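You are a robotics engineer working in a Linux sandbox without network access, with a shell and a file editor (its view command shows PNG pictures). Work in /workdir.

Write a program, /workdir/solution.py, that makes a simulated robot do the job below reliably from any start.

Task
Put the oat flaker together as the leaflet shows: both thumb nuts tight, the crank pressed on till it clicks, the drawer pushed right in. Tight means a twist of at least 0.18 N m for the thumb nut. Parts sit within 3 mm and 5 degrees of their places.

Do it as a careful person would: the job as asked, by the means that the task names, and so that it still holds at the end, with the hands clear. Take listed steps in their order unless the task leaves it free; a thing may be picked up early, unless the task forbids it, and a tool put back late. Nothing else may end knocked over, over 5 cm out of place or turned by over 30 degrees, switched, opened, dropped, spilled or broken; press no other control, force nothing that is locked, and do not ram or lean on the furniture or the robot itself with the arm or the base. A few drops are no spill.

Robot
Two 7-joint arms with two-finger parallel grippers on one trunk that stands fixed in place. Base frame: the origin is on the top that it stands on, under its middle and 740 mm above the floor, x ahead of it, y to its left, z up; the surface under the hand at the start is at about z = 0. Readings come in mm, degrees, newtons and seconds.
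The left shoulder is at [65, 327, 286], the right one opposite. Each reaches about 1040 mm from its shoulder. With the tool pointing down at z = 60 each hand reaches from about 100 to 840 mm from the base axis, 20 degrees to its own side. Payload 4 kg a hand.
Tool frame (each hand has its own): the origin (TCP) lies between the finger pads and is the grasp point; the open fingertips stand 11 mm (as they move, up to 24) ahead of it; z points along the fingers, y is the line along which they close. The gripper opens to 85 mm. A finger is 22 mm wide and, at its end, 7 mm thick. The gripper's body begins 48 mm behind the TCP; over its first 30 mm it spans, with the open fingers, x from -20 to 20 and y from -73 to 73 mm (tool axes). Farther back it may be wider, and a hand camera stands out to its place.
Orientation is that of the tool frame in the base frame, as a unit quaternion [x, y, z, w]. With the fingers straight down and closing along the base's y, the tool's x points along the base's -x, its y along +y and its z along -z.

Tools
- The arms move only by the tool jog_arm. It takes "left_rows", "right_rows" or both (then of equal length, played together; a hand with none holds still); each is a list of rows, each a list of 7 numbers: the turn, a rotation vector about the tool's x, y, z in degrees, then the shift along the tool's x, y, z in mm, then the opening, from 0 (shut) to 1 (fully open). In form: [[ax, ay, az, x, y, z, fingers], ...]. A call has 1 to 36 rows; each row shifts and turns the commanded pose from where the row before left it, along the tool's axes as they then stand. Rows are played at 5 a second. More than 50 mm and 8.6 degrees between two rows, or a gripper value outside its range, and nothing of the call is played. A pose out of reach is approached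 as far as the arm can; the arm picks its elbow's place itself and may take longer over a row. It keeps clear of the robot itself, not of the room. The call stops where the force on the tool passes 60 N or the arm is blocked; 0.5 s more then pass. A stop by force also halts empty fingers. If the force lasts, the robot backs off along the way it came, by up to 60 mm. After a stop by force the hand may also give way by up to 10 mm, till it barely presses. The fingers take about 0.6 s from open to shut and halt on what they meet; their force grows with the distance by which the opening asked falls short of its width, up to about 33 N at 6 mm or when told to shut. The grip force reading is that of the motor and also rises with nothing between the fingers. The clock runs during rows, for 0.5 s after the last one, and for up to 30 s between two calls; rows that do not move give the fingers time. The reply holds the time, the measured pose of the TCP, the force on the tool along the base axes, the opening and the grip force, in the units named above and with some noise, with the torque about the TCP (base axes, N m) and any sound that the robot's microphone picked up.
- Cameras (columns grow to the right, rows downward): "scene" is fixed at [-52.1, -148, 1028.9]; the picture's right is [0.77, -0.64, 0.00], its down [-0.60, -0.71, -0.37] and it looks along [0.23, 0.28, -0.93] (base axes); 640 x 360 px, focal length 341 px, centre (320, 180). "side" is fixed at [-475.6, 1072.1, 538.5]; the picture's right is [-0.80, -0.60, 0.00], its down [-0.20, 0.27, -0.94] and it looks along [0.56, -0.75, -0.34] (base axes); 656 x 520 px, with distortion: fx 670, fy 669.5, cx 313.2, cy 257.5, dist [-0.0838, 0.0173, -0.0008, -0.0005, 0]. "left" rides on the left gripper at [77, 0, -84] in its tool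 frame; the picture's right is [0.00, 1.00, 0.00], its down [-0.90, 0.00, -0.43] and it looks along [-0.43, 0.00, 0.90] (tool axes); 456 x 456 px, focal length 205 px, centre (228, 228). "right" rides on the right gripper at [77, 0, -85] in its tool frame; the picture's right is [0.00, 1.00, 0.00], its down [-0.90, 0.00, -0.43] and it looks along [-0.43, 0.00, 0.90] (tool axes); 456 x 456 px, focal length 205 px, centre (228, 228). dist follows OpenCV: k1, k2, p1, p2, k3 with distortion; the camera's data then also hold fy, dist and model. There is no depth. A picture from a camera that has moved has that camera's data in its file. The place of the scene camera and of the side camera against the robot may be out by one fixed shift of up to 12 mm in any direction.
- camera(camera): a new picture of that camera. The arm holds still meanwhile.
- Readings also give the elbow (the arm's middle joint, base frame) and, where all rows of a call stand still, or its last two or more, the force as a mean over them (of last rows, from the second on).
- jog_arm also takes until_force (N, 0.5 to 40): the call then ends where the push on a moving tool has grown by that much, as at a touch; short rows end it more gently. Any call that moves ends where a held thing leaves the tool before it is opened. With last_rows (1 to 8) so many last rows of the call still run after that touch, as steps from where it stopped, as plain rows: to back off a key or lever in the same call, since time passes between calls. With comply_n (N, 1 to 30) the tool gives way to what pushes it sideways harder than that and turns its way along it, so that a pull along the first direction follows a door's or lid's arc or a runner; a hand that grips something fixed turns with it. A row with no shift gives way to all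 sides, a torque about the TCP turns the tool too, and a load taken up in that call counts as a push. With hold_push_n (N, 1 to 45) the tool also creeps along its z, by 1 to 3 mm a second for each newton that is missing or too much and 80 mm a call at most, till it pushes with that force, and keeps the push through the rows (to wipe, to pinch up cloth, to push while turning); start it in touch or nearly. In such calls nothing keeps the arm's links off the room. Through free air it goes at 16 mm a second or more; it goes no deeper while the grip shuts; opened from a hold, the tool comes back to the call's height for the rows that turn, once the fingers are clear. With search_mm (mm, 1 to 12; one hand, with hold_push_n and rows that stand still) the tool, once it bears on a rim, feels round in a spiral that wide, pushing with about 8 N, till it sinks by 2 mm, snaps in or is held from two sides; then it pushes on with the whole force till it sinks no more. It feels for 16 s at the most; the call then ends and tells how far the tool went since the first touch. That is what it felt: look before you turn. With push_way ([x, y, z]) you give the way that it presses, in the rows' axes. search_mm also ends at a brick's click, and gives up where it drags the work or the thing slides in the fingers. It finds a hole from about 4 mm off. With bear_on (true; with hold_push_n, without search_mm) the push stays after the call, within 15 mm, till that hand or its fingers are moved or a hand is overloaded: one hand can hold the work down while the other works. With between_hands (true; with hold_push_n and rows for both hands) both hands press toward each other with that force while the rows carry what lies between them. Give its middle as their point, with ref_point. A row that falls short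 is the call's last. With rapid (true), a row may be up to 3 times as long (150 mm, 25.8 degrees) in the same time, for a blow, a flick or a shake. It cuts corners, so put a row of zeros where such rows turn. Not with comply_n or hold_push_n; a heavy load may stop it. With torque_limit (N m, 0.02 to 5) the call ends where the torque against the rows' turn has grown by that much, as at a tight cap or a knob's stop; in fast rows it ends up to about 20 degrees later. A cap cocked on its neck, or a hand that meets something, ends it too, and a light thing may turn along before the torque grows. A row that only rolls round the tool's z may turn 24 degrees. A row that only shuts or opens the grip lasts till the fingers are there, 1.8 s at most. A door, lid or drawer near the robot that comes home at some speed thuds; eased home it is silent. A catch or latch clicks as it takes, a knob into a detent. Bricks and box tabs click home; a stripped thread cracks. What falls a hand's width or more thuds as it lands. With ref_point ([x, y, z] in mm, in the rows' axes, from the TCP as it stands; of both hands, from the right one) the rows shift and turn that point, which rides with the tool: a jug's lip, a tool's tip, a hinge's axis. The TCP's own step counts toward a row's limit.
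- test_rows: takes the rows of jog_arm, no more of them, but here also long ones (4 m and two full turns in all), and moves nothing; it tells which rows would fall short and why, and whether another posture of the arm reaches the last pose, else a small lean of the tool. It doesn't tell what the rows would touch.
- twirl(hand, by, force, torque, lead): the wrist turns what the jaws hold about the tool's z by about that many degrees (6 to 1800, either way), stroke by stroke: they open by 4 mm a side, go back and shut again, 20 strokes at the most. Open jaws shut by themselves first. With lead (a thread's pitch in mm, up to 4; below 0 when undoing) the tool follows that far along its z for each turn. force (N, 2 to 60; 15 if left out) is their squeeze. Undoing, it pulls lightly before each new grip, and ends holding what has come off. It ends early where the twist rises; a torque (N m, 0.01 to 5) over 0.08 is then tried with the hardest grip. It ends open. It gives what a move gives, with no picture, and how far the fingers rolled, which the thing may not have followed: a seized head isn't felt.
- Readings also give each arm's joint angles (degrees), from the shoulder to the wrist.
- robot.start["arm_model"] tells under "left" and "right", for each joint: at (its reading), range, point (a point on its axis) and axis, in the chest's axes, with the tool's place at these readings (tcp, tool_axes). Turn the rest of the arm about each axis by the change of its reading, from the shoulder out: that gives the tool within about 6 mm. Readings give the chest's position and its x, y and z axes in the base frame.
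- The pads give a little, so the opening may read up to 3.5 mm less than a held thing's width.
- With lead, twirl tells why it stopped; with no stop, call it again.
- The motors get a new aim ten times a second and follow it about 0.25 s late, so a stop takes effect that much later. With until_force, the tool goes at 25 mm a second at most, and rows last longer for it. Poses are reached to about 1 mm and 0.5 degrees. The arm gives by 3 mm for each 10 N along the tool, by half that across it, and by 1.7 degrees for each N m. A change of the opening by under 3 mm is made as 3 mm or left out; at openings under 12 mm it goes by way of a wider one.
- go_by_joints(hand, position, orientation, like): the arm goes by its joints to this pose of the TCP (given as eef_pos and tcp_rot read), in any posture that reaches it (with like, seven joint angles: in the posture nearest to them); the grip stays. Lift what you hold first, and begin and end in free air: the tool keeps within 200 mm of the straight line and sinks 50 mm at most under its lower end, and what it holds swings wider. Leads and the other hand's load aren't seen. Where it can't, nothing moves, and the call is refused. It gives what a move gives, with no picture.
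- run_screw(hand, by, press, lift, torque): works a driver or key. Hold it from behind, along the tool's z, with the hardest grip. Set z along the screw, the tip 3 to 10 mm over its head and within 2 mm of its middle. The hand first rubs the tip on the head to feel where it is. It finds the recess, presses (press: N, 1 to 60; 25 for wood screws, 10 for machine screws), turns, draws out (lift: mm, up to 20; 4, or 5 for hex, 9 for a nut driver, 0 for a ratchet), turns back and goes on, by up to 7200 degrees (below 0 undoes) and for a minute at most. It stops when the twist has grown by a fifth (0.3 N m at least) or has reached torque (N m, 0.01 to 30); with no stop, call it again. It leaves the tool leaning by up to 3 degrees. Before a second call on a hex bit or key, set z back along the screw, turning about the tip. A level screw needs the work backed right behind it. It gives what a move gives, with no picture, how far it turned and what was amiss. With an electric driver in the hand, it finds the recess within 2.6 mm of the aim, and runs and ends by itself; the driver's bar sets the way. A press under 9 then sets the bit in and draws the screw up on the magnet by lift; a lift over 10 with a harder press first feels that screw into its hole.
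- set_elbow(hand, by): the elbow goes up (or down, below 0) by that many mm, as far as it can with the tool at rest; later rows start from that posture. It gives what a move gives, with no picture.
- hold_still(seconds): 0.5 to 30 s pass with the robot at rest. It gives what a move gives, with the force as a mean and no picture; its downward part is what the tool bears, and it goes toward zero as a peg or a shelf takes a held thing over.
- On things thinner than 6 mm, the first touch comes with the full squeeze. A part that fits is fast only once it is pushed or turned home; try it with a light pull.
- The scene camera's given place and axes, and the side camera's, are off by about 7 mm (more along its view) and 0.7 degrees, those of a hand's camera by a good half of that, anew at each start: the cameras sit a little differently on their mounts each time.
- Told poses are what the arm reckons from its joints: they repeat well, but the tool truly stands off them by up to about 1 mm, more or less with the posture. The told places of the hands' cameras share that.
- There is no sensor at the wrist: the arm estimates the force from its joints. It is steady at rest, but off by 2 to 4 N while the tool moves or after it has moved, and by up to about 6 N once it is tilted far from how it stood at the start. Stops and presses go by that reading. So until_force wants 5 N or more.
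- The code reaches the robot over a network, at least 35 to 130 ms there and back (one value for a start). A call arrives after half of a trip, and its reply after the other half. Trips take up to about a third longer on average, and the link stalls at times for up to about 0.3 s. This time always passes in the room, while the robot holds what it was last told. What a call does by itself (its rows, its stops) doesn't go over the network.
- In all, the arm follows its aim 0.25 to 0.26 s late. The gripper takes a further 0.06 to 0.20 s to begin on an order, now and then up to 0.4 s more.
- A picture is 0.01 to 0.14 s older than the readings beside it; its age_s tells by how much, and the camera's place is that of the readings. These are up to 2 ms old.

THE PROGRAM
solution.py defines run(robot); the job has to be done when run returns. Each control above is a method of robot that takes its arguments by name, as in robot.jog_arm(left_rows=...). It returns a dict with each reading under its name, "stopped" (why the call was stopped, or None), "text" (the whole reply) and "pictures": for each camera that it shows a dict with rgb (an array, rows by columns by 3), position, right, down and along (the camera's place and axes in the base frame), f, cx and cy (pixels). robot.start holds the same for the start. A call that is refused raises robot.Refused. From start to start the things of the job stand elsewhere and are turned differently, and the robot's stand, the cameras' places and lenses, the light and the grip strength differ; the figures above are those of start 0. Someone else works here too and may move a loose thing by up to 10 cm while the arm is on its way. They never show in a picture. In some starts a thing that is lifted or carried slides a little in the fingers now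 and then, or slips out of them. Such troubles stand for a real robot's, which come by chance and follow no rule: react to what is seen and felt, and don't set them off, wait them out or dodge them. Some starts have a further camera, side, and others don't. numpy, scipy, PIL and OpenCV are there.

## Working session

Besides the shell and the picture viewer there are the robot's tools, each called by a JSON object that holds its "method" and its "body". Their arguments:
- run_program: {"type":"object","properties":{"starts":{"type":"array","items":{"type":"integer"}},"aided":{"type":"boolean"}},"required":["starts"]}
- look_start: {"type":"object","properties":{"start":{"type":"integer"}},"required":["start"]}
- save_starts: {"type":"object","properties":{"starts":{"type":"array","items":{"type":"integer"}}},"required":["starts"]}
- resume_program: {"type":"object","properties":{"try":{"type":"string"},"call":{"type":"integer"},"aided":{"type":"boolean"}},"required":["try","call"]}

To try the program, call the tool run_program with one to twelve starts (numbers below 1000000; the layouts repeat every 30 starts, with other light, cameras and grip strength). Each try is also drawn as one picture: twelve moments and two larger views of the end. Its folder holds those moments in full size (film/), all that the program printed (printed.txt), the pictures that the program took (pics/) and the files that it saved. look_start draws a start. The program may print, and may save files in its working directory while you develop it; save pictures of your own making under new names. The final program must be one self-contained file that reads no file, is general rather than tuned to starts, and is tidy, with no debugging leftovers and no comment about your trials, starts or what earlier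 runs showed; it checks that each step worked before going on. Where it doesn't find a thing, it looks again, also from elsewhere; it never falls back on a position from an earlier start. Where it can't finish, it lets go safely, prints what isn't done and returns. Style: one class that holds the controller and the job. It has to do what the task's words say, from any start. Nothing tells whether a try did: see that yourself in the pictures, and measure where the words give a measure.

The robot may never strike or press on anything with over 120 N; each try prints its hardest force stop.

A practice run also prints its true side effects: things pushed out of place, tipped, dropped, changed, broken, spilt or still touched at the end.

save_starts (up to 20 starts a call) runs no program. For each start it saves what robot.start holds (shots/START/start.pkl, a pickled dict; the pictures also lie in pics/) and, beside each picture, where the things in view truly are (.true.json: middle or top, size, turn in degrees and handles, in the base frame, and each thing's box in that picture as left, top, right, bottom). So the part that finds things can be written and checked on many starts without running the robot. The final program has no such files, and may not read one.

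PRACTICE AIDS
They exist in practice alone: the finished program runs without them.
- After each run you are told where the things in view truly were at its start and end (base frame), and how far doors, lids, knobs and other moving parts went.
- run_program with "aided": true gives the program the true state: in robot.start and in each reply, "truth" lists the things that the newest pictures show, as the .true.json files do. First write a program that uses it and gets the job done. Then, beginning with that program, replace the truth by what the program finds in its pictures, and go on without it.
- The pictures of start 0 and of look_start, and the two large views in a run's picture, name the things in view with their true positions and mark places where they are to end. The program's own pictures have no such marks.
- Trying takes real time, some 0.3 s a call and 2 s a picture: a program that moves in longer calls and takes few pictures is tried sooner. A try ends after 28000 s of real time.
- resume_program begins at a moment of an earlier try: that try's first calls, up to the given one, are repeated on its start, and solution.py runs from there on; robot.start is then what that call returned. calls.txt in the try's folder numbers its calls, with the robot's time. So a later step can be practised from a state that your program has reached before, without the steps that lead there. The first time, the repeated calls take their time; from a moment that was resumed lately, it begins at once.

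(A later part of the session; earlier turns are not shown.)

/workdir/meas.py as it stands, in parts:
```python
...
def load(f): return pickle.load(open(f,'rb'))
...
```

{"method": "run_program", "body": {"starts": [76,77,78,79,81,84,85,86,88,147], "aided": true}}

```text
start 76: the program ran to its end; ended at 1620 s after 670 calls; force stops 0; side effects: none; picture: runs/035_start76/film.png
truly, at the start (base frame, mm): oat flaker frame middle [304.0, 98.0, 78.0], turned -94.0 degrees; short roller middle [385.0, 360.0, 28.0], turned 0.0 degrees; long roller middle [325.0, 345.0, 28.0], turned 0.0 degrees; bearing block middle [444.0, 330.0, 15.0], turned -21.0 degrees; bearing block middle [463.0, 180.0, 15.0], turned -26.0 degrees; roller cover middle [264.0, 349.0, 21.0], turned -90.0 degrees; oat hopper middle [580.0, -101.0, 39.0], turned -139.0 degrees; oat drawer middle [252.0, -373.0, 31.0], turned -179.0 degrees; thumb nut middle [245.0, -263.0, 17.0], turned -89.0 degrees; thumb nut middle [305.0, -262.0, 17.0], turned -89.0 degrees; flaker crank middle [353.0, -374.0, 19.0], turned -94.0 degrees; oat flaker leaflet middle [596.0, 231.0, 133.0], turned -90.0 degrees; roller board middle [326.0, 314.0, 16.0], turned -90.0 degrees; hopper board middle [306.0, -337.0, 9.0], turned -89.0 degrees
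truly, at the end (base frame, mm): oat flaker frame middle [305.0, 98.0, 78.0], turned -94.0 degrees; short roller middle [343.0, 95.0, 100.0], turned -4.0 degrees; long roller middle [305.0, 85.0, 100.0], turned 176.0 degrees; bearing block middle [327.0, 139.0, 119.0], turned -94.0 degrees; bearing block middle [322.0, 55.0, 119.0], turned -94.0 degrees; roller cover middle [324.0, 96.0, 137.0], turned -94.0 degrees; oat hopper middle [325.0, 96.0, 171.0], turned -83.0 degrees; oat drawer middle [312.0, 97.0, 37.0], turned -94.0 degrees; thumb nut middle [321.0, 55.0, 148.0], turned -26.0 degrees; thumb nut middle [328.0, 139.0, 148.0], turned 9.0 degrees; flaker crank middle [299.0, 5.0, 70.0], turned -4.0 degrees; dish cloth middle [163.0, 830.0, 162.0], its own corners [[85.0, 899.0, 161.0], [86.0, 895.0, 163.0], [237.0, 896.0, 162.0], [236.0, 897.0, 161.0]], 52% lying open; arepa press middle [403.0, 860.0, 180.0], turned -90.0 degrees
[364s v49] Setback with the right block: the right block slipped out of the fingers
[403s v55] Setback with the right block: the right block is not where it was
[507s v67] Setback with the right block: the right block is not where it was
[574s v76] Setback with the right block: the right block is not where it was
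[1386s v122] Setback with the drawer: the drawer slipped out of the fingers
[1603s v142] The oat flaker is assembled.
real 4274 cpu 153

start 77: the program ran to its end; ended at 1174 s after 473 calls; force stops 0; side effects: none; picture: runs/035_start77/film.png
truly, at the start (base frame, mm): oat flaker frame middle [355.0, 68.0, 78.0], turned -87.0 degrees; short roller middle [399.0, 344.0, 28.0], turned -1.0 degrees; long roller middle [339.0, 331.0, 28.0], turned -1.0 degrees; bearing block middle [455.0, 330.0, 15.0], turned -8.0 degrees; bearing block middle [421.0, 234.0, 23.0], turned -171.0 degrees; roller cover middle [277.0, 336.0, 21.0], turned -91.0 degrees; oat hopper middle [420.0, -92.0, 39.0], turned 74.0 degrees; oat drawer middle [248.0, -383.0, 31.0], turned 179.0 degrees; thumb nut middle [246.0, -273.0, 17.0], turned -91.0 degrees; thumb nut middle [306.0, -275.0, 17.0], turned -91.0 degrees; flaker crank middle [349.0, -389.0, 19.0], turned -97.0 degrees; oat flaker leaflet middle [588.0, 169.0, 133.0], turned -92.0 degrees; roller board middle [339.0, 300.0, 16.0], turned -91.0 degrees; hopper board middle [304.0, -350.0, 9.0], turned -91.0 degrees
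truly, at the end (base frame, mm): oat flaker frame middle [355.0, 68.0, 78.0], turned -87.0 degrees; short roller middle [394.0, 71.0, 100.0], turned 3.0 degrees; long roller middle [357.0, 55.0, 100.0], turned -177.0 degrees; bearing block middle [373.0, 112.0, 119.0], turned -87.0 degrees; bearing block middle [377.0, 28.0, 119.0], turned 93.0 degrees; roller cover middle [375.0, 69.0, 137.0], turned -87.0 degrees; oat hopper middle [374.0, 68.0, 171.0], turned 108.0 degrees; oat drawer middle [362.0, 69.0, 37.0], turned -87.0 degrees; thumb nut middle [373.0, 111.0, 148.0], turned 14.0 degrees; thumb nut middle [377.0, 27.0, 148.0], turned -17.0 degrees; flaker crank middle [362.0, -25.0, 70.0], turned 3.0 degrees
[995s v87] Setback with the drawer: the drawer is not where it was
[1158s v104] The oat flaker is assembled.
real 3148 cpu 97

start 78: the program ran to its end; ended at 1445 s after 526 calls; force stops 0; side effects: none; picture: runs/035_start78/film.png
truly, at the start (base frame, mm): oat flaker frame middle [315.0, 45.0, 78.0], turned -97.0 degrees; short roller middle [410.0, 316.0, 28.0], turned -7.0 degrees; long roller middle [348.0, 309.0, 28.0], turned -7.0 degrees; bearing block middle [206.0, -90.0, 15.0], turned 168.0 degrees; bearing block middle [484.0, 323.0, 15.0], turned -171.0 degrees; roller cover middle [288.0, 320.0, 21.0], turned -97.0 degrees; oat hopper middle [485.0, -111.0, 39.0], turned -108.0 degrees; oat drawer middle [183.0, -390.0, 31.0], turned 177.0 degrees; thumb nut middle [185.0, -279.0, 17.0], turned -93.0 degrees; thumb nut middle [245.0, -283.0, 17.0], turned -93.0 degrees; flaker crank middle [284.0, -399.0, 19.0], turned -99.0 degrees; oat flaker leaflet middle [601.0, 177.0, 133.0], turned -96.0 degrees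; roller board middle [345.0, 278.0, 16.0], turned -97.0 degrees; hopper board middle [240.0, -358.0, 9.0], turned -93.0 degrees
truly, at the end (base frame, mm): oat flaker frame middle [315.0, 45.0, 78.0], turned -97.0 degrees; short roller middle [353.0, 39.0, 100.0], turned -7.0 degrees; long roller middle [315.0, 32.0, 100.0], turned 173.0 degrees; bearing block middle [330.0, 1.0, 119.0], turned 83.0 degrees; bearing block middle [340.0, 84.0, 119.0], turned 83.0 degrees; roller cover middle [335.0, 43.0, 137.0], turned -97.0 degrees; oat hopper middle [334.0, 42.0, 171.0], turned -85.0 degrees; oat drawer middle [323.0, 45.0, 37.0], turned -97.0 degrees; thumb nut middle [330.0, 1.0, 148.0], turned -98.0 degrees; thumb nut middle [340.0, 84.0, 148.0], turned 5.0 degrees; flaker crank middle [305.0, -48.0, 70.0], turned -7.0 degrees
truly, parts that move: arepa press lid turns from 0 (shut) to 110 (open) degrees: 110 at the start, 110 to 110 on the way, 110 at the end
[708s v70] Setback with the right nut: the right nut is not where it was
[1429s v110] The oat flaker is assembled.
real 4249 cpu 112

start 79: the program ran to its end; ended at 1169 s after 482 calls; force stops 0; side effects: none; picture: runs/035_start79/film.png
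truly, at the start (base frame, mm): oat flaker frame middle [298.0, 51.0, 78.0], turned -92.0 degrees; short roller middle [352.0, 319.0, 28.0], turned 3.0 degrees; long roller middle [293.0, 301.0, 28.0], turned 3.0 degrees; bearing block middle [252.0, 190.0, 23.0], turned -87.0 degrees; bearing block middle [472.0, -89.0, 15.0], turned 17.0 degrees; roller cover middle [231.0, 302.0, 21.0], turned -87.0 degrees; oat hopper middle [481.0, -370.0, 39.0], turned -19.0 degrees; oat drawer middle [258.0, -418.0, 31.0], turned -177.0 degrees; thumb nut middle [247.0, -308.0, 17.0], turned -87.0 degrees; thumb nut middle [306.0, -305.0, 17.0], turned -87.0 degrees; flaker crank middle [359.0, -415.0, 19.0], turned -92.0 degrees; oat flaker leaflet middle [554.0, 200.0, 133.0], turned -79.0 degrees; hopper board middle [311.0, -380.0, 9.0], turned -87.0 degrees; roller board middle [295.0, 270.0, 16.0], turned -87.0 degrees
truly, at the end (base frame, mm): oat flaker frame middle [296.0, 53.0, 78.0], turned -91.0 degrees; short roller middle [334.0, 51.0, 100.0], turned -1.0 degrees; long roller middle [298.0, 40.0, 100.0], turned 179.0 degrees; bearing block middle [246.0, 144.0, 15.0], turned -90.0 degrees; bearing block middle [316.0, 10.0, 119.0], turned 89.0 degrees; roller cover middle [316.0, 53.0, 137.0], turned -92.0 degrees; oat hopper middle [316.0, 53.0, 171.0], turned 66.0 degrees; oat drawer middle [304.0, 53.0, 37.0], turned -90.0 degrees; thumb nut middle [316.0, 10.0, 148.0], turned -98.0 degrees; thumb nut middle [317.0, 94.0, 148.0], turned -86.0 degrees; flaker crank middle [297.0, -41.0, 70.0], turned -1.0 degrees; arepa press middle [346.0, 819.0, 180.0], turned -87.0 degrees; arepa press lid middle [516.0, 828.0, 330.0], turned to 110.0 degrees (shut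 0.0, open 110.0); dish cloth middle [108.0, 777.0, 162.0], its own corners [[27.0, 843.0, 161.0], [28.0, 839.0, 163.0], [179.0, 847.0, 162.0], [178.0, 848.0, 161.0]], 52% lying open; hopper board middle [311.0, -380.0, 9.0], turned -87.0 degrees
truly, parts that move: arepa press lid turns from 0 (shut) to 110 (open) degrees: 110 at the start, 110 to 110 on the way, 110 at the end
[1152s v103] The oat flaker is assembled.
real 3331 cpu 99

start 81: the program ran to its end; ended at 1199 s after 464 calls; force stops 0; side effects: none; picture: runs/035_start81/film.png
truly, at the start (base frame, mm): oat flaker frame middle [265.0, 190.0, 78.0], turned -75.0 degrees; short roller middle [293.0, 476.0, 28.0], turned 7.0 degrees; long roller middle [235.0, 455.0, 28.0], turned 7.0 degrees; bearing block middle [202.0, 341.0, 23.0], turned -83.0 degrees; bearing block middle [369.0, 526.0, 15.0], turned 175.0 degrees; roller cover middle [174.0, 452.0, 21.0], turned -83.0 degrees; oat hopper middle [242.0, 18.0, 39.0], turned -92.0 degrees; oat drawer middle [217.0, -268.0, 31.0], turned -176.0 degrees; thumb nut middle [205.0, -158.0, 17.0], turned -86.0 degrees; thumb nut middle [265.0, -154.0, 17.0], turned -86.0 degrees; flaker crank middle [318.0, -264.0, 19.0], turned -92.0 degrees; oat flaker leaflet middle [536.0, 376.0, 133.0], turned -84.0 degrees; roller board middle [240.0, 424.0, 16.0], turned -83.0 degrees; hopper board middle [270.0, -229.0, 9.0], turned -86.0 degrees
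truly, at the end (base frame, mm): oat flaker frame middle [266.0, 192.0, 78.0], turned -75.0 degrees; short roller middle [303.0, 201.0, 100.0], turned 15.0 degrees; long roller middle [271.0, 180.0, 100.0], turned -165.0 degrees; bearing block middle [296.0, 156.0, 119.0], turned -75.0 degrees; bearing block middle [275.0, 237.0, 119.0], turned 105.0 degrees; roller cover middle [286.0, 197.0, 137.0], turned 105.0 degrees; oat hopper middle [285.0, 197.0, 171.0], turned -47.0 degrees; oat drawer middle [273.0, 192.0, 37.0], turned -75.0 degrees; thumb nut middle [274.0, 238.0, 148.0], turned -175.0 degrees; thumb nut middle [296.0, 156.0, 148.0], turned -25.0 degrees; flaker crank middle [290.0, 101.0, 70.0], turned 15.0 degrees; roller board middle [240.0, 424.0, 16.0], turned -83.0 degrees
truly, parts that move: arepa press lid turns from 0 (shut) to 110 (open) degrees: 110 at the start, 110 to 110 on the way, 110 at the end
[1183s v100] The oat flaker is assembled.
real 3505 cpu 95

start 84: the program ran to its end; ended at 1760 s after 806 calls; force stops 0; side effects: none; picture: runs/035_start84/film.png
truly, at the start (base frame, mm): oat flaker frame middle [368.0, 112.0, 78.0], turned -100.0 degrees; short roller middle [405.0, 374.0, 28.0], turned -4.0 degrees; long roller middle [344.0, 364.0, 28.0], turned -4.0 degrees; bearing block middle [290.0, 259.0, 23.0], turned -94.0 degrees; bearing block middle [453.0, 317.0, 15.0], turned -177.0 degrees; roller cover middle [283.0, 372.0, 21.0], turned -94.0 degrees; oat hopper middle [339.0, -36.0, 39.0], turned -17.0 degrees; oat drawer middle [217.0, -341.0, 31.0], turned 178.0 degrees; thumb nut middle [216.0, -231.0, 17.0], turned -92.0 degrees; thumb nut middle [276.0, -233.0, 17.0], turned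 -92.0 degrees; flaker crank middle [318.0, -348.0, 19.0], turned -98.0 degrees; oat flaker leaflet middle [610.0, 200.0, 133.0], turned -93.0 degrees; roller board middle [343.0, 333.0, 16.0], turned -94.0 degrees; hopper board middle [273.0, -308.0, 9.0], turned -92.0 degrees
truly, at the end (base frame, mm): oat flaker frame middle [368.0, 112.0, 78.0], turned -100.0 degrees; short roller middle [406.0, 105.0, 100.0], turned -10.0 degrees; long roller middle [368.0, 98.0, 100.0], turned -10.0 degrees; bearing block middle [395.0, 150.0, 119.0], turned -100.0 degrees; bearing block middle [381.0, 67.0, 119.0], turned 80.0 degrees; roller cover middle [388.0, 109.0, 137.0], turned -100.0 degrees; oat hopper middle [339.0, -36.0, 39.0], turned -17.0 degrees; oat drawer middle [217.0, -341.0, 31.0], turned 178.0 degrees; thumb nut middle [396.0, 150.0, 148.0], turned 6.0 degrees; thumb nut middle [307.0, -230.0, 22.0], turned -36.0 degrees; flaker crank middle [318.0, -348.0, 19.0], turned -97.0 degrees; dish cloth middle [220.0, 860.0, 162.0], its own corners [[148.0, 934.0, 161.0], [148.0, 931.0, 163.0], [299.0, 920.0, 162.0], [298.0, 921.0, 161.0]], 52% lying open; arepa press middle [462.0, 871.0, 180.0], turned -94.0 degrees
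[360s v51] Setback with the right block: the right block slipped out of the fingers
[769s v77] Setback with the right nut: the right nut slipped out of the fingers
[850s v93]   BOARD DROPPED
[902s v97] Setback with the right nut: the right nut is nowhere to be seen
[972s v109]   BOARD DROPPED
[1022s v113]   BOARD DROPPED
[1041s v115] Setback with the right nut: the right nut is not where it was
[1174s v131]   BOARD DROPPED
[1223s v135]   BOARD DROPPED
[1245s v137] Setback with the right nut: the right hand met something
[1366s v157] Setback with the right nut: the right nut is nowhere to be seen
[1467s v173] Setback with the right nut: the right nut is nowhere to be seen
[1622s v189] Setback with the right nut: the right nut is nowhere to be seen
[1742s v205] Setback with the right nut: the right nut is nowhere to be seen
[1742s v205] Stopped because the right nut could not be fitted. Not done: right nut, hopper, crank, drawer.
real 4127 cpu 377

start 85: the program ran to its end; ended at 1212 s after 491 calls; force stops 0; side effects: none; picture: runs/035_start85/film.png
truly, at the start (base frame, mm): oat flaker frame middle [305.0, 201.0, 78.0], turned -79.0 degrees; short roller middle [311.0, 459.0, 28.0], turned 1.0 degrees; long roller middle [251.0, 443.0, 28.0], turned 1.0 degrees; bearing block middle [375.0, 452.0, 15.0], turned 22.0 degrees; bearing block middle [335.0, 347.0, 23.0], turned 109.0 degrees; roller cover middle [190.0, 446.0, 21.0], turned -89.0 degrees; oat hopper middle [242.0, 11.0, 39.0], turned -104.0 degrees; oat drawer middle [191.0, -261.0, 31.0], turned -176.0 degrees; thumb nut middle [178.0, -152.0, 17.0], turned -86.0 degrees; thumb nut middle [238.0, -148.0, 17.0], turned -86.0 degrees; flaker crank middle [292.0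, -257.0, 19.0], turned -92.0 degrees; oat flaker leaflet middle [535.0, 284.0, 133.0], turned -91.0 degrees; roller board middle [252.0, 413.0, 16.0], turned -89.0 degrees; hopper board middle [243.0, -222.0, 9.0], turned -86.0 degrees; arepa press lid middle [490.0, 964.0, 330.0], turned to 110.0 degrees (shut 0.0, open 110.0)
truly, at the end (base frame, mm): oat flaker frame middle [305.0, 202.0, 78.0], turned -79.0 degrees; short roller middle [343.0, 209.0, 100.0], turned 11.0 degrees; long roller middle [309.0, 189.0, 100.0], turned -169.0 degrees; bearing block middle [316.0, 247.0, 119.0], turned -79.0 degrees; bearing block middle [333.0, 164.0, 119.0], turned 101.0 degrees; roller cover middle [325.0, 205.0, 137.0], turned 101.0 degrees; oat hopper middle [325.0, 205.0, 171.0], turned -67.0 degrees; oat drawer middle [313.0, 203.0, 37.0], turned -79.0 degrees; thumb nut middle [317.0, 247.0, 148.0], turned -89.0 degrees; thumb nut middle [333.0, 164.0, 148.0], turned -147.0 degrees; flaker crank middle [324.0, 110.0, 70.0], turned 11.0 degrees; roller board middle [252.0, 413.0, 16.0], turned -88.0 degrees; arepa press middle [320.0, 959.0, 180.0], turned -89.0 degrees
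truly, parts that move: arepa press lid turns from 0 (shut) to 110 (open) degrees: 110 at the start, 110 to 110 on the way, 110 at the end
[324s v45] Setback with the left block: the fingers missed the left block
[942s v80] Setback with the hopper: the hopper is not where it was
[1201s v110] The oat flaker is assembled.
real 3406 cpu 105

start 86: the program ran to its end; ended at 1125 s after 438 calls; force stops 0; side effects: none; picture: runs/035_start86/film.png
truly, at the start (base frame, mm): oat flaker frame middle [313.0, 161.0, 78.0], turned -102.0 degrees; short roller middle [350.0, 444.0, 28.0], turned 3.0 degrees; long roller middle [290.0, 426.0, 28.0], turned 3.0 degrees; bearing block middle [250.0, 316.0, 23.0], turned -87.0 degrees; bearing block middle [453.0, 192.0, 15.0], turned 168.0 degrees; roller cover middle [229.0, 428.0, 21.0], turned -87.0 degrees; oat hopper middle [498.0, -36.0, 39.0], turned -14.0 degrees; oat drawer middle [286.0, -301.0, 31.0], turned -176.0 degrees; thumb nut middle [273.0, -191.0, 17.0], turned -86.0 degrees; thumb nut middle [333.0, -187.0, 17.0], turned -86.0 degrees; flaker crank middle [387.0, -296.0, 19.0], turned -91.0 degrees; oat flaker leaflet middle [595.0, 330.0, 133.0], turned -87.0 degrees; roller board middle [293.0, 396.0, 16.0], turned -87.0 degrees; hopper board middle [338.0, -262.0, 9.0], turned -86.0 degrees
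truly, at the end (base frame, mm): oat flaker frame middle [313.0, 161.0, 78.0], turned -102.0 degrees; short roller middle [351.0, 153.0, 100.0], turned -11.0 degrees; long roller middle [312.0, 148.0, 100.0], turned 168.0 degrees; bearing block middle [342.0, 198.0, 119.0], turned -102.0 degrees; bearing block middle [324.0, 116.0, 119.0], turned 78.0 degrees; roller cover middle [334.0, 157.0, 137.0], turned -102.0 degrees; oat hopper middle [333.0, 157.0, 171.0], turned 33.0 degrees; oat drawer middle [321.0, 159.0, 37.0], turned -102.0 degrees; thumb nut middle [341.0, 198.0, 148.0], turned -143.0 degrees; thumb nut middle [324.0, 116.0, 148.0], turned -21.0 degrees; flaker crank middle [295.0, 69.0, 70.0], turned -12.0 degrees; dish cloth middle [116.0, 892.0, 162.0], its own corners [[34.0, 956.0, 161.0], [35.0, 952.0, 163.0], [186.0, 963.0, 162.0], [185.0, 964.0, 161.0]], 52% lying open; roller board middle [292.0, 396.0, 16.0], turned -87.0 degrees
[1107s v97] The oat flaker is assembled.
real 3309 cpu 95

start 88: the program ran to its end; ended at 1458 s after 583 calls; force stops 0; side effects: none; picture: runs/035_start88/film.png
truly, at the start (base frame, mm): oat flaker frame middle [312.0, 65.0, 78.0], turned -103.0 degrees; short roller middle [393.0, 341.0, 28.0], turned -5.0 degrees; long roller middle [332.0, 332.0, 28.0], turned -5.0 degrees; bearing block middle [276.0, 227.0, 23.0], turned -95.0 degrees; bearing block middle [370.0, 219.0, 23.0], turned -95.0 degrees; roller cover middle [271.0, 341.0, 21.0], turned -95.0 degrees; oat hopper middle [456.0, -103.0, 39.0], turned 104.0 degrees; oat drawer middle [237.0, -397.0, 31.0], turned -180.0 degrees; thumb nut middle [231.0, -287.0, 17.0], turned -90.0 degrees; thumb nut middle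 [291.0, -286.0, 17.0], turned -90.0 degrees; flaker crank middle [338.0, -399.0, 19.0], turned -95.0 degrees; oat flaker leaflet middle [606.0, 210.0, 133.0], turned -94.0 degrees; roller board middle [330.0, 301.0, 16.0], turned -95.0 degrees; hopper board middle [291.0, -361.0, 9.0], turned -90.0 degrees
truly, at the end (base frame, mm): oat flaker frame middle [312.0, 66.0, 78.0], turned -103.0 degrees; short roller middle [349.0, 56.0, 100.0], turned -13.0 degrees; long roller middle [310.0, 53.0, 100.0], turned 167.0 degrees; bearing block middle [340.0, 103.0, 119.0], turned -103.0 degrees; bearing block middle [322.0, 20.0, 119.0], turned -103.0 degrees; roller cover middle [331.0, 62.0, 137.0], turned -103.0 degrees; oat hopper middle [331.0, 62.0, 171.0], turned 126.0 degrees; oat drawer middle [319.0, 63.0, 37.0], turned -103.0 degrees; thumb nut middle [340.0, 102.0, 148.0], turned 5.0 degrees; thumb nut middle [322.0, 20.0, 148.0], turned -117.0 degrees; flaker crank middle [292.0, -26.0, 70.0], turned -13.0 degrees; dish cloth middle [200.0, 817.0, 162.0], its own corners [[125.0, 889.0, 161.0], [126.0, 885.0, 163.0], [277.0, 880.0, 162.0], [276.0, 881.0, 161.0]], 52% lying open; arepa press middle [441.0, 836.0, 180.0], turned -92.0 degrees
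truly, parts that move: arepa press lid turns from 0 (shut) to 110 (open) degrees: 110 at the start, 110 to 110 on the way, 110 at the end
[939s v77] Setback with the hopper: the hopper is not where it was
[1014s v88] Setback with the crank: the crank slipped out of the fingers
[1032s v92] Setback with the crank: there is no way to take hold of the crank
[1077s v96] Setback with the crank: there is no way to take hold of the crank
[1123s v100] Setback with the crank: there is no way to take hold of the crank
[1168s v104] Setback with the crank: there is no way to take hold of the crank
[1442s v132] The oat flaker is assembled.
real 4146 cpu 274

start 147: the program ran to its end; ended at 1283 s after 526 calls; force stops 0; side effects: none; picture: runs/035_start147/film.png
truly, at the start (base frame, mm): oat flaker frame middle [228.0, 260.0, 78.0], turned -110.0 degrees; short roller middle [260.0, 540.0, 28.0], turned -7.0 degrees; long roller middle [199.0, 533.0, 28.0], turned -7.0 degrees; bearing block middle [194.0, 95.0, 15.0], turned 115.0 degrees; bearing block middle [284.0, 406.0, 23.0], turned 175.0 degrees; roller cover middle [139.0, 545.0, 21.0], turned -97.0 degrees; oat hopper middle [272.0, 10.0, 39.0], turned 7.0 degrees; oat drawer middle [89.0, -179.0, 31.0], turned 174.0 degrees; thumb nut middle [96.0, -69.0, 17.0], turned -96.0 degrees; thumb nut middle [155.0, -76.0, 17.0], turned -96.0 degrees; flaker crank middle [189.0, -193.0, 19.0], turned -102.0 degrees; oat flaker leaflet middle [478.0, 336.0, 133.0], turned -91.0 degrees; roller board middle [196.0, 503.0, 16.0], turned -97.0 degrees; arepa press middle [377.0, 1027.0, 180.0], turned -96.0 degrees
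truly, at the end (base frame, mm): oat flaker frame middle [257.0, 221.0, 78.0], turned -85.0 degrees; short roller middle [295.0, 225.0, 100.0], turned 5.0 degrees; long roller middle [259.0, 208.0, 100.0], turned -175.0 degrees; bearing block middle [273.0, 265.0, 119.0], turned 95.0 degrees; bearing block middle [281.0, 181.0, 119.0], turned 96.0 degrees; roller cover middle [277.0, 223.0, 137.0], turned 95.0 degrees; oat hopper middle [277.0, 223.0, 171.0], turned 43.0 degrees; oat drawer middle [264.0, 222.0, 37.0], turned -84.0 degrees; thumb nut middle [280.0, 181.0, 148.0], turned -111.0 degrees; thumb nut middle [272.0, 265.0, 148.0], turned -163.0 degrees; flaker crank middle [267.0, 128.0, 70.0], turned 5.0 degrees; roller board middle [195.0, 503.0, 16.0], turned -97.0 degrees; oat flaker leaflet middle [478.0, 336.0, 133.0], turned -91.0 degrees
[1267s v112] The oat flaker is assembled.
real 3709 cpu 105
```

```bash
cd /workdir; cat tmp/mc1.txt; grep -n "" runs/035_start79/log.txt | sed -n 1,75p | cut -c1-220
```

```text
drawer 3 0/5  14s
drawer 4 0/5  11s
hopper 1 0/5  11s
hopper 3 0/5  27s
nut 3 0/5  120s
1:left camera [-0.77  7.28 -0.96 -0.19  0.27 -0.2 ] frame [317.3   49.79  -0.81] 0.64 6
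2:right camera [-0.57 -3.36  2.98 -0.18  0.22  0.1 ] frame [317.61  50.58  -0.5 ] 0.67 6
3:  stock one board 0.72 [v32] err [  0.4   0.2 -18.6] tilt 0.3/0
4:  stock other board 0.61 [v32] err [ -0.7   0.5 -11.1] tilt 0.1/0
5:  stock drawer 0.71 [v32] err [-0.8  0.8 -0.8] tilt 0.2/0
6:  stock hopper 0.54 [v32] err [-0.3 -0.4 -0.1] tilt 0.1/0
7:  stock cover 0.68 [v32] err [ 0.1 -0.8 -1.4] tilt 0.3/0
8:  stock long roller 0.6 [v32] err [-0.1 -0.6 -1.4] tilt 89.6/90
9:  stock short roller 0.62 [v32] err [ 0.1 -0.3 -1.7] tilt 90.1/90
10:  stock crank 0.55 [v32] err [-0.8 -0.7 -0.2] tilt 90.3/90
11:  stock left block 0.6 [v32] err [ 1.  -0.2  1.3] tilt 0.4/0
12:  stock right block 0.52 [v32] err [-1.2 -0.6 -0.9] tilt 0.4/0
13:  stock left nut 0.76 [v32] err [ 0.7  0.6 -0.3] tilt 0.3/0
14:  stock right nut 0.73 [v32] err [-0.2  0.6 -0.1] tilt 0.3/0
15:== plan short roller [('left', 0.5, 0), None] 205.0
16:  lying short roller [ 0.31 -0.04  0.13 -0.16 -0.01 -0.29] 0.68 of 0.62 [v34] err [ 0.4 -0.3 -1.5] tilt 90.2/90
17:picked short roller left lean 0 width 35.6 [ 18.6  30.1  22.  135.2 -33.5  19.8 119.1]
18:  held [-1.03 -0.1   0.2   0.01 -1.66 -0.58] 0.7 147 [v35] err [ 0.6  0.4 -1.8] tilt 88.7/90
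19:  frame [ 0.93 -1.04 -0.03 -0.13 -0.15  0.87] 0.76 460 [v35] err [ 0.6 -0.6 -0.5] tilt 0.2/0
20:  held [ 0.17  0.02  0.23 -0.01  0.01  0.79] 0.61 149 [v36] err [ 0.3  0.  -2.1] tilt 89.8/89
21:  frame [ 0.47 -0.22 -0.07 -0.04 -0.11 -0.01] 0.74 454 [v36] err [ 0.9 -0.8 -0.6] tilt 0.2/0
22:  insert left -0.6 off [-0.49 -0.1  -0.6 ] [2.3 0.4 1.4] False
23:  frame [-0.4   0.3   0.01  0.08  0.04  0.02] 0.74 759 [v37] err [ 0.6 -0.6 -0.6] tilt 0.1/0
24:  seat short roller [-0.6   0.28  0.52] 0.68 134 [v37] err [ 0.7 -0.3 -1.1] tilt 89.4/90
25:== plan long roller [('left', 1.1, 0), None] 268.3
26:  lying long roller [ 0.1   0.47  0.33  0.03  0.   -0.06] 0.69 of 0.6 [v39] err [-0.  -0.2 -1.1] tilt 89.6/90
27:picked long roller left lean 0 width 35.6 [ 24.1  32.3  29.7 134.4 -29.1  32.8 116.3]
28:  held [-0.5   0.19  0.42  0.    0.26  0.01] 0.68 197 [v40] err [ 0.6 -0.7 -1.1] tilt 89.6/90
29:  frame [-0.26  0.22 -0.16 -0.06  0.12  0.05] 0.74 351 [v40] err [ 0.5 -0.3 -0.7] tilt 0.2/0
30:  held [-0.28 -0.31  0.01 -0.   -0.17 -0.06] 0.72 197 [v41] err [ 0.1  0.4 -0.6] tilt 89.6/90
31:  frame [-0.1   0.13  0.12 -0.03  0.07  0.03] 0.77 342 [v41] err [ 0.5 -0.1 -0.6] tilt 0.3/0
32:  insert left 19.9 off [-0.17  0.04 19.89] [ 0.7  0.1 -3.4] True
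33:  held [ 0.26  0.27 -0.11  0.    0.28  0.06] 0.71 196 [v42] err [ 0.6 -0.6 -0.4] tilt 89.5/90
34:  frame [-0.19 -0.15  0.   -0.04  0.04  0.02] 0.74 343 [v42] err [ 0.3 -0.3 -0.6] tilt 0.3/0
35:  held [-0.2   0.07  0.19 -0.   -0.12  0.01] 0.7 195 [v43] err [ 0.6 -0.2 -0.4] tilt 89.7/90
36:  frame [-0.05  0.17 -0.13  0.    0.   -0.01] 0.75 337 [v43] err [ 0.3 -0.1 -0.7] tilt 0.3/0
37:  insert left 16.2 off [ 0.06  0.55 16.15] [3.  0.5 0. ] False
38:  frame [-0.14 -0.43 -0.12 -0.02  0.02 -0.1 ] 0.72 601 [v44] err [ 0.2 -0.5 -0.8] tilt 0.3/0
39:  seat long roller [-0.01 -0.08  0.68] 0.71 179 [v44] err [ 0.3 -0.9 -1.6] tilt 90.4/90
40:== plan left block [('left', 0.8, -10), None] 300.9
41:  lying left block [-0.07  0.19 -1.31  0.1  -0.51  0.86] 0.84 of 0.6 [v46] err [0.9 0.  0. ] tilt 0.1/0
42:picked left block left lean -10 width 18.1 [ 56.   30.8  36.8 137.  -41.7  34.3  12.3]
43:  held [-0.04 -0.07  1.26 -0.19  0.83 -0.35] 0.8 86 [v47] err [ 1.  -0.1 -1. ] tilt 0.9/0
44:  frame [ 1.26 -0.12  0.01 -0.02 -0.2  -0.07] 0.75 538 [v47] err [ 1.2 -0.5 -0.9] tilt 0.3/0
45:  held [ 0.04 -0.18  0.07 -0.17 -0.08  0.06] 0.84 89 [v48] err [ 1.3 -0.3 -0.9] tilt 0.5/1
46:  frame [-0.21  0.22 -0.23  0.08  0.    0.13] 0.74 541 [v48] err [ 0.9 -0.5 -1.1] tilt 0.2/0
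47:  insert left 1.1 off [ 0.13 -0.25  1.13] [-1.2  0.3 -0.2] True
48:  frame [ 0.31  0.02  0.2   0.06 -0.08 -0.06] 0.76 531 [v49] err [ 1.1 -0.5 -0.9] tilt 0.2/0
49:  seat left block [ 0.21 -0.3  -1.22] 0.79 138 [v49] err [ 1.7 -0.8  0.2] tilt 0.3/0
50:== plan right block [('right', 0.3, 0), None] 328.6
51:  lying right block [ 1.18  1.04  0.16  0.05  0.09 -0.09] 0.91 of 0.52 [v51] err [-0.   0.5 -0.7] tilt 0.4/0
52:picked right block right lean 0 width 18.1 [ 33.9  41.9   5.7 100.   -5.9  38.  -98.5]
53:  held [ 0.72 -0.01 -0.65 -0.18  0.46  0.04] 0.84 86 [v52] err [ 0.5  0.4 -0.3] tilt 0.9/1
54:  frame [-1.05  0.78  0.78 -0.05  0.1  -0.87] 0.65 384 [v52] err [ 0.3  0.6 -0.1] tilt 0.2/0
55:  held [ 0.15 -0.11  0.2  -0.25  0.24  0.03] 0.9 85 [v53] err [0.3 0.4 0.4] tilt 0.3/1
56:  frame [-0.18 -0.31  0.26 -0.05  0.06  0.08] 0.66 387 [v53] err [0.2 0.4 0.2] tilt 0.3/0
57:  insert left 0.1 off [0.4  0.43 0.1 ] [ 0.5 -0.2  6.7] False
58:  frame [-1.56  1.75 -0.12  0.08 -0.01  1.18] 0.59 393 [v54] err [-0.4  0.6  0. ] tilt 0.2/0
59:  seat right block [ 0.09 -0.65  0.07] 0.86 139 [v54] err [0.2 0.3 0.1] tilt 0.3/0
60:== plan cover [('right', 2.8, 0), None] 368.7
61:  sound ['heard: thud'] thud
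62:  lying cover [-0.99  1.37  2.    0.28  0.31 -0.6 ] 0.84 of 0.68 [v56] err [0.1 0.5 0.6] tilt 0.2/0
63:picked cover right lean 0 width 52.1 [ 63.8  65.7 -30.5  53.6  30.5  67.1   2.9]
64:  held [-1.06 -0.25  0.98  0.1  -0.79  0.21] 0.71 230 [v57] err [-0.6  0.3 -0.6] tilt 1.4/1
65:  frame [-0.65  0.71  0.03  0.17 -0.01  0.2 ] 0.64 176 [v57] err [-0.1  0.   0.1] tilt 0.1/0
66:  held [ 0.31  0.21  0.13  0.03 -0.07 -0.02] 0.75 231 [v58] err [-0.3 -0.1 -1.2] tilt 0.3/1
67:  frame [ 0.15  0.15 -0.07  0.    0.03  0.08] 0.76 184 [v58] err [0.1 0.1 0. ] tilt 0.1/0
68:  insert left -0.6 off [ 0.65  0.31 -0.65] [ 0.3 -1.3  3.3] False
69:  frame [-0.35  0.02 -0.45  0.05  0.04 -0.07] 0.74 381 [v59] err [-0.2  0.1 -0.4] tilt 0.2/0
70:  seat cover [ 1.23 -0.37  1.68] 0.51 246 [v59] err [-0.7  1.9  1.8] tilt 0.6/8
71:== plan left nut [('right', 0.7, -10), None] 396.2
72:  lying left nut [ 0.13 -0.09  0.21 -0.14  0.17 -5.95] 0.71 of 0.76 [v61] err [ 0.9  0.6 -0.1] tilt 0.2/0
73:picked left nut right lean -10 width 28.1 [ -0.9  31.6  -7.3 132.4   6.4  26.3 -11.6]
74:  held [-1.29  0.05  1.76 -0.15  0.48  0.03] 0.88 93 [v62] err [-1.1 -0.2 -0.5] tilt 0.2/0
75:  frame [-0.04 -0.26 -0.13  0.05 -0.08 -0.06] 0.75 346 [v62] err [-0.4 -0.2 -0.6] tilt 0.1/0
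```

```bash
cd /workdir && cat ov.py | head -30; python ov.py tmp/a.png 3 1 raw runs/035_start79/v05{2,3,4,5,6,7}.pkl; grep -n "" runs/035_start79/calls.txt | awk -F: '$1>=175 && $1<=235' | cut -c1-200
```

```text
# overlay of models on dumped views: ov.py out cols scale [c=x0,y0,x1,y1] files
import sys,pickle
from dev import *
from PIL import Image
out,cols,sc=sys.argv[1],int(sys.argv[2]),float(sys.argv[3]);fs=sys.argv[4:];crop=None;raw=False
while fs[0].startswith('c=') or fs[0]=='raw':
    if fs[0]=='raw': raw=True
    else: crop=[int(x) for x in fs[0][2:].split(',')]
    fs=fs[1:]
ims=[]
for f in fs:
    d=pickle.load(open(f,'rb'));v=Rec(**d['view']);im=v.image.copy();v.image=v.image.astype(np.float32)
    c=crop or [0,0,im.shape[1],im.shape[0]]
    im=cv2.resize(im[c[1]:c[3],c[0]:c[2]],None,fx=sc,fy=sc,interpolation=cv2.INTER_CUBIC)
    th={n:Rec(**t) for n,t in d['things'].items() if t['kind'] in SHAPES}
    if d.get('held'): th[d['held']['name']].pose=v.tool@d['held']['grip']
    if not raw:
      for n,t in th.items():
        oth=[(SHAPES[o.kind],o.pose,0.3) for m,o in th.items() if m!=n]
        p,uv,nr=edges_in_view(SHAPES[t.kind],t.pose,v,oth)
        col=(255,0,255) if d.get('held') and d['held']['name']==n else (0,255,0)
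        for u in uv: cv2.circle(im,(int((u[0]+.5-c[0])*sc),int((u[1]+.5-c[1])*sc)),1,col,-1)
    cv2.putText(im,f.split('/')[-1],(4,14),0,0.5,(255,255,0),1)
    ims.append(im)
h,w=max(i.shape[0] for i in ims),max(i.shape[1] for i in ims)
M=np.zeros((h*((len(ims)+cols-1)//cols),w*cols,3),np.uint8)
for i,im in enumerate(ims): M[i//cols*h:i//cols*h+im.shape[0],i%cols*w:i%cols*w+im.shape[1]]=im
Image.fromarray(M).save(out)
175:175 300.9 s camera
176:176 301.2 s test_rows
177:177 304.7 s jog_arm
178:178 304.9 s camera
179:179 307.2 s jog_arm
180:180 307.2 s camera
181:181 308.4 s jog_arm
182:182 311.0 s jog_arm
183:183 312.5 s jog_arm
184:184 313.6 s jog_arm
185:185 313.8 s test_rows
186:186 316.8 s jog_arm
187:187 316.8 s camera
188:188 317.9 s jog_arm
189:189 317.9 s camera
190:190 318.8 s jog_arm
191:191 319.5 s jog_arm
192:192 324.0 s jog_arm
193:193 325.5 s jog_arm
194:194 327.1 s jog_arm
195:195 328.6 s jog_arm
196:196 328.6 s camera
197:197 330.5 s jog_arm
198:198 338.3 s go_by_joints
199:199 338.3 s test_rows
200:200 339.1 s jog_arm
201:201 339.2 s test_rows
202:202 344.8 s jog_arm
203:203 344.9 s camera
204:204 347.0 s jog_arm
205:205 347.1 s camera
206:206 348.3 s jog_arm
207:207 350.8 s jog_arm
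208:208 352.4 s jog_arm
209:209 353.5 s jog_arm
210:210 353.6 s test_rows
211:211 357.0 s jog_arm
212:212 357.0 s camera
213:213 358.1 s jog_arm
214:214 358.1 s camera
215:215 359.0 s jog_arm
216:216 359.8 s jog_arm
217:217 363.7 s jog_arm
218:218 365.5 s jog_arm
219:219 367.0 s jog_arm
220:220 368.7 s jog_arm
221:221 368.8 s camera
222:222 369.1 s test_rows
223:223 372.9 s jog_arm
224:224 372.9 s camera
225:225 375.1 s jog_arm
226:226 375.1 s camera
227:227 376.3 s jog_arm
228:228 378.4 s jog_arm
229:229 380.0 s jog_arm
230:230 381.1 s jog_arm
231:231 381.3 s test_rows
232:232 385.5 s jog_arm
233:233 385.5 s camera
234:234 386.6 s jog_arm
235:235 386.8 s camera
```

View /workdir/tmp/a.png

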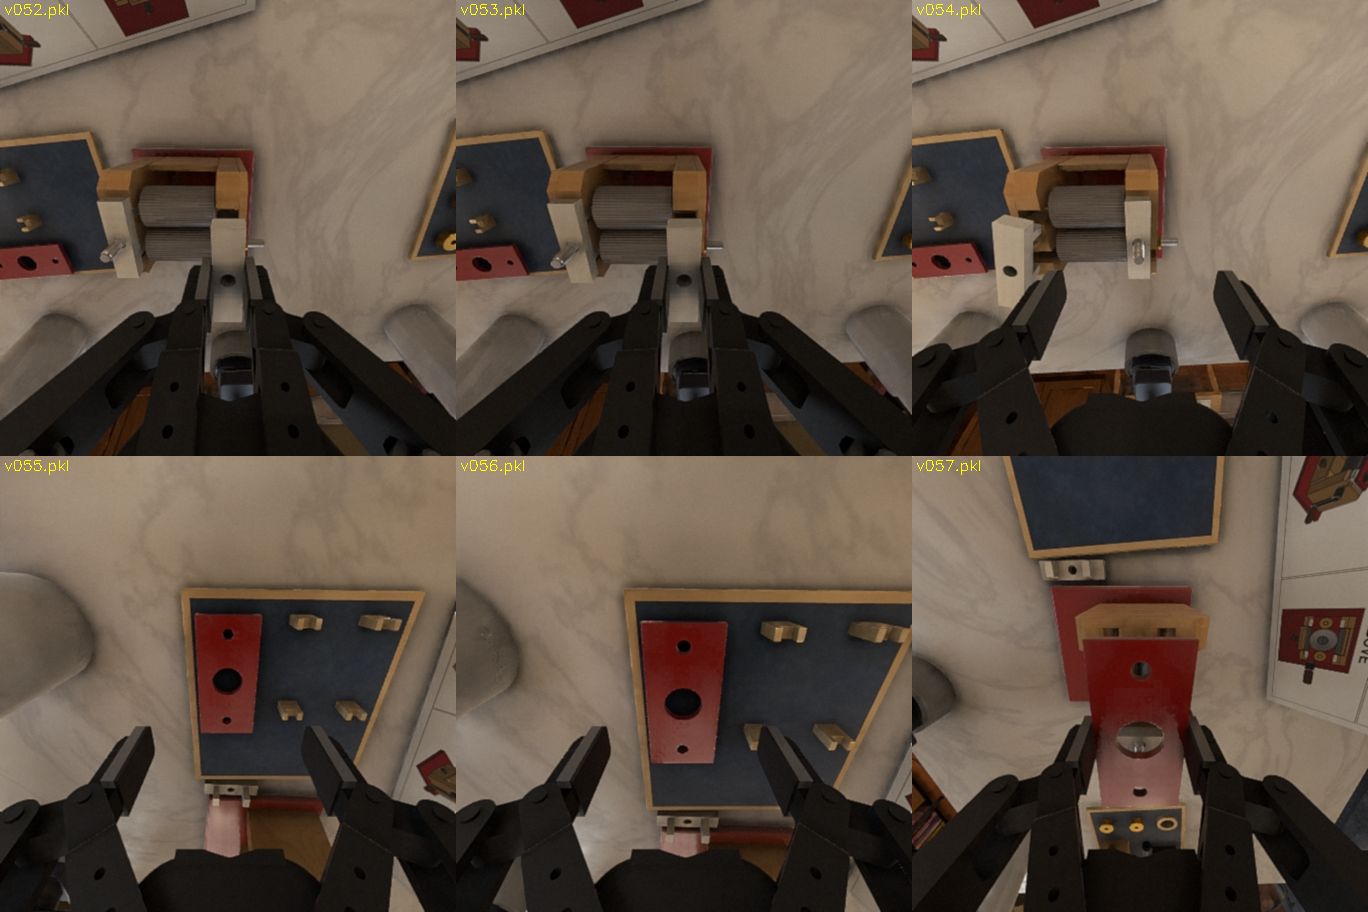

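```bash
cd /workdir && python - <<'E'
import pickle
for n in range(46,62):
    d=pickle.load(open(f'runs/035_start79/v{n:03d}.pkl','rb'))
    print(n,d['clock'],d['hand'],d['view']['tool'][:3,3].round(0),[(t['name'][:9],t['centre'],t['tilt'],t['yaw']) for t in d['truth'] if t['name'] in('bearing block','oat flaker frame')])
E
ls runs/035_start79 | grep -v pkl; ls runs/035_start79/film; grep -c thud runs/03[2-5]_*/log.txt
```

```text
46 307.2 left [257. 190. 104.] [('oat flake', [298.0, 51.0, 78.0], 0, -92.0), ('bearing b', [252.0, 190.0, 23.0], 0, -87.0), ('bearing b', [472.0, -89.0, 15.0], 0, 17.0)]
47 316.8 left [323.  93. 196.] [('oat flake', [298.0, 51.0, 78.0], 0, -92.0), ('bearing b', [318.0, 93.0, 166.0], 0, -92.0), ('bearing b', [472.0, -89.0, 15.0], 0, 17.0)]
48 317.9 left [324.  92. 188.] [('oat flake', [298.0, 51.0, 78.0], 0, -92.0), ('bearing b', [319.0, 93.0, 158.0], 1, -92.0), ('bearing b', [472.0, -89.0, 15.0], 0, 17.0)]
49 328.6 left [323.  92. 195.] [('oat flake', [298.0, 51.0, 78.0], 0, -92.0), ('bearing b', [319.0, 93.0, 119.0], 0, -92.0), ('bearing b', [472.0, -89.0, 15.0], 0, 17.0)]
50 344.8 right [471. -90. 132.] [('oat flake', [298.0, 51.0, 78.0], 0, -92.0), ('bearing b', [319.0, 93.0, 119.0], 0, -92.0), ('bearing b', [472.0, -89.0, 15.0], 0, 17.0)]
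51 347.0 right [471. -90.  93.] [('oat flake', [298.0, 51.0, 78.0], 0, -92.0), ('bearing b', [319.0, 93.0, 119.0], 0, -92.0), ('bearing b', [472.0, -89.0, 15.0], 0, 17.0)]
52 357.0 right [318.   8. 193.] [('oat flake', [298.0, 51.0, 78.0], 0, -92.0), ('bearing b', [319.0, 93.0, 119.0], 0, -92.0), ('bearing b', [318.0, 8.0, 166.0], 1, 88.0)]
53 358.1 right [317.   9. 185.] [('oat flake', [298.0, 51.0, 78.0], 0, -92.0), ('bearing b', [319.0, 93.0, 119.0], 0, -92.0), ('bearing b', [317.0, 9.0, 157.0], 1, 88.0)]
54 368.7 right [317.   9. 189.] [('oat flake', [297.0, 52.0, 78.0], 0, -91.0), ('bearing b', [315.0, 94.0, 147.0], 0, -106.0), ('bearing b', [316.0, 10.0, 119.0], 0, 89.0)]
55 372.9 right [230. 301. 109.] [('oat flake', [296.0, 53.0, 78.0], 0, -91.0), ('bearing b', [246.0, 144.0, 15.0], 180, -90.0), ('bearing b', [316.0, 10.0, 119.0], 0, 89.0)]
56 375.1 right [230. 301.  70.] [('oat flake', [296.0, 53.0, 78.0], 0, -91.0), ('bearing b', [246.0, 144.0, 15.0], 180, -90.0), ('bearing b', [316.0, 10.0, 119.0], 0, 89.0)]
57 385.5 right [317.  52. 184.] [('oat flake', [296.0, 53.0, 78.0], 0, -91.0), ('bearing b', [246.0, 144.0, 15.0], 180, -90.0), ('bearing b', [316.0, 10.0, 119.0], 0, 89.0)]
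58 386.6 right [317.  53. 176.] [('oat flake', [296.0, 53.0, 78.0], 0, -91.0), ('bearing b', [246.0, 144.0, 15.0], 180, -90.0), ('bearing b', [316.0, 10.0, 119.0], 0, 89.0)]
59 396.2 right [316.  52. 192.] [('oat flake', [296.0, 53.0, 78.0], 0, -91.0), ('bearing b', [246.0, 144.0, 15.0], 180, -90.0), ('bearing b', [316.0, 10.0, 119.0], 0, 89.0)]
60 400.8 right [ 311. -304.  121.] [('oat flake', [296.0, 53.0, 78.0], 0, -91.0), ('bearing b', [246.0, 144.0, 15.0], 180, -90.0), ('bearing b', [316.0, 10.0, 119.0], 0, 89.0)]
61 402.9 right [ 311. -304.   81.] [('oat flake', [296.0, 53.0, 78.0], 0, -91.0), ('bearing b', [246.0, 144.0, 15.0], 180, -90.0), ('bearing b', [316.0, 10.0, 119.0], 0, 89.0)]
calls.txt
film
film.png
log.txt
pics
printed.txt
solution.py
00_0s.png
01_43s.png
02_93s.png
03_133s.png
04_174s.png
05_235s.png
06_293s.png
07_364s.png
08_485s.png
09_782s.png
10_989s.png
11_1169s.png
runs/032_start72/log.txt:0
runs/032_start73/log.txt:0
runs/032_start80/log.txt:0
runs/032_start82/log.txt:0
runs/032_start83/log.txt:0
runs/032_start87/log.txt:1
runs/032_start90/log.txt:0
runs/032_start91/log.txt:0
runs/032_start92/log.txt:0
runs/032_start97/log.txt:0
runs/034_start117/log.txt:0
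runs/034_start121/log.txt:0
runs/034_start74/log.txt:0
runs/034_start75/log.txt:0
runs/034_start93/log.txt:0
runs/034_start94/log.txt:0
runs/034_start95/log.txt:0
runs/034_start96/log.txt:0
runs/034_start98/log.txt:0
runs/034_start99/log.txt:0
runs/035_start147/log.txt:0
runs/035_start76/log.txt:0
runs/035_start77/log.txt:0
runs/035_start78/log.txt:0
runs/035_start79/log.txt:1
runs/035_start81/log.txt:0
runs/035_start84/log.txt:0
runs/035_start85/log.txt:0
runs/035_start86/log.txt:0
runs/035_start88/log.txt:0
```

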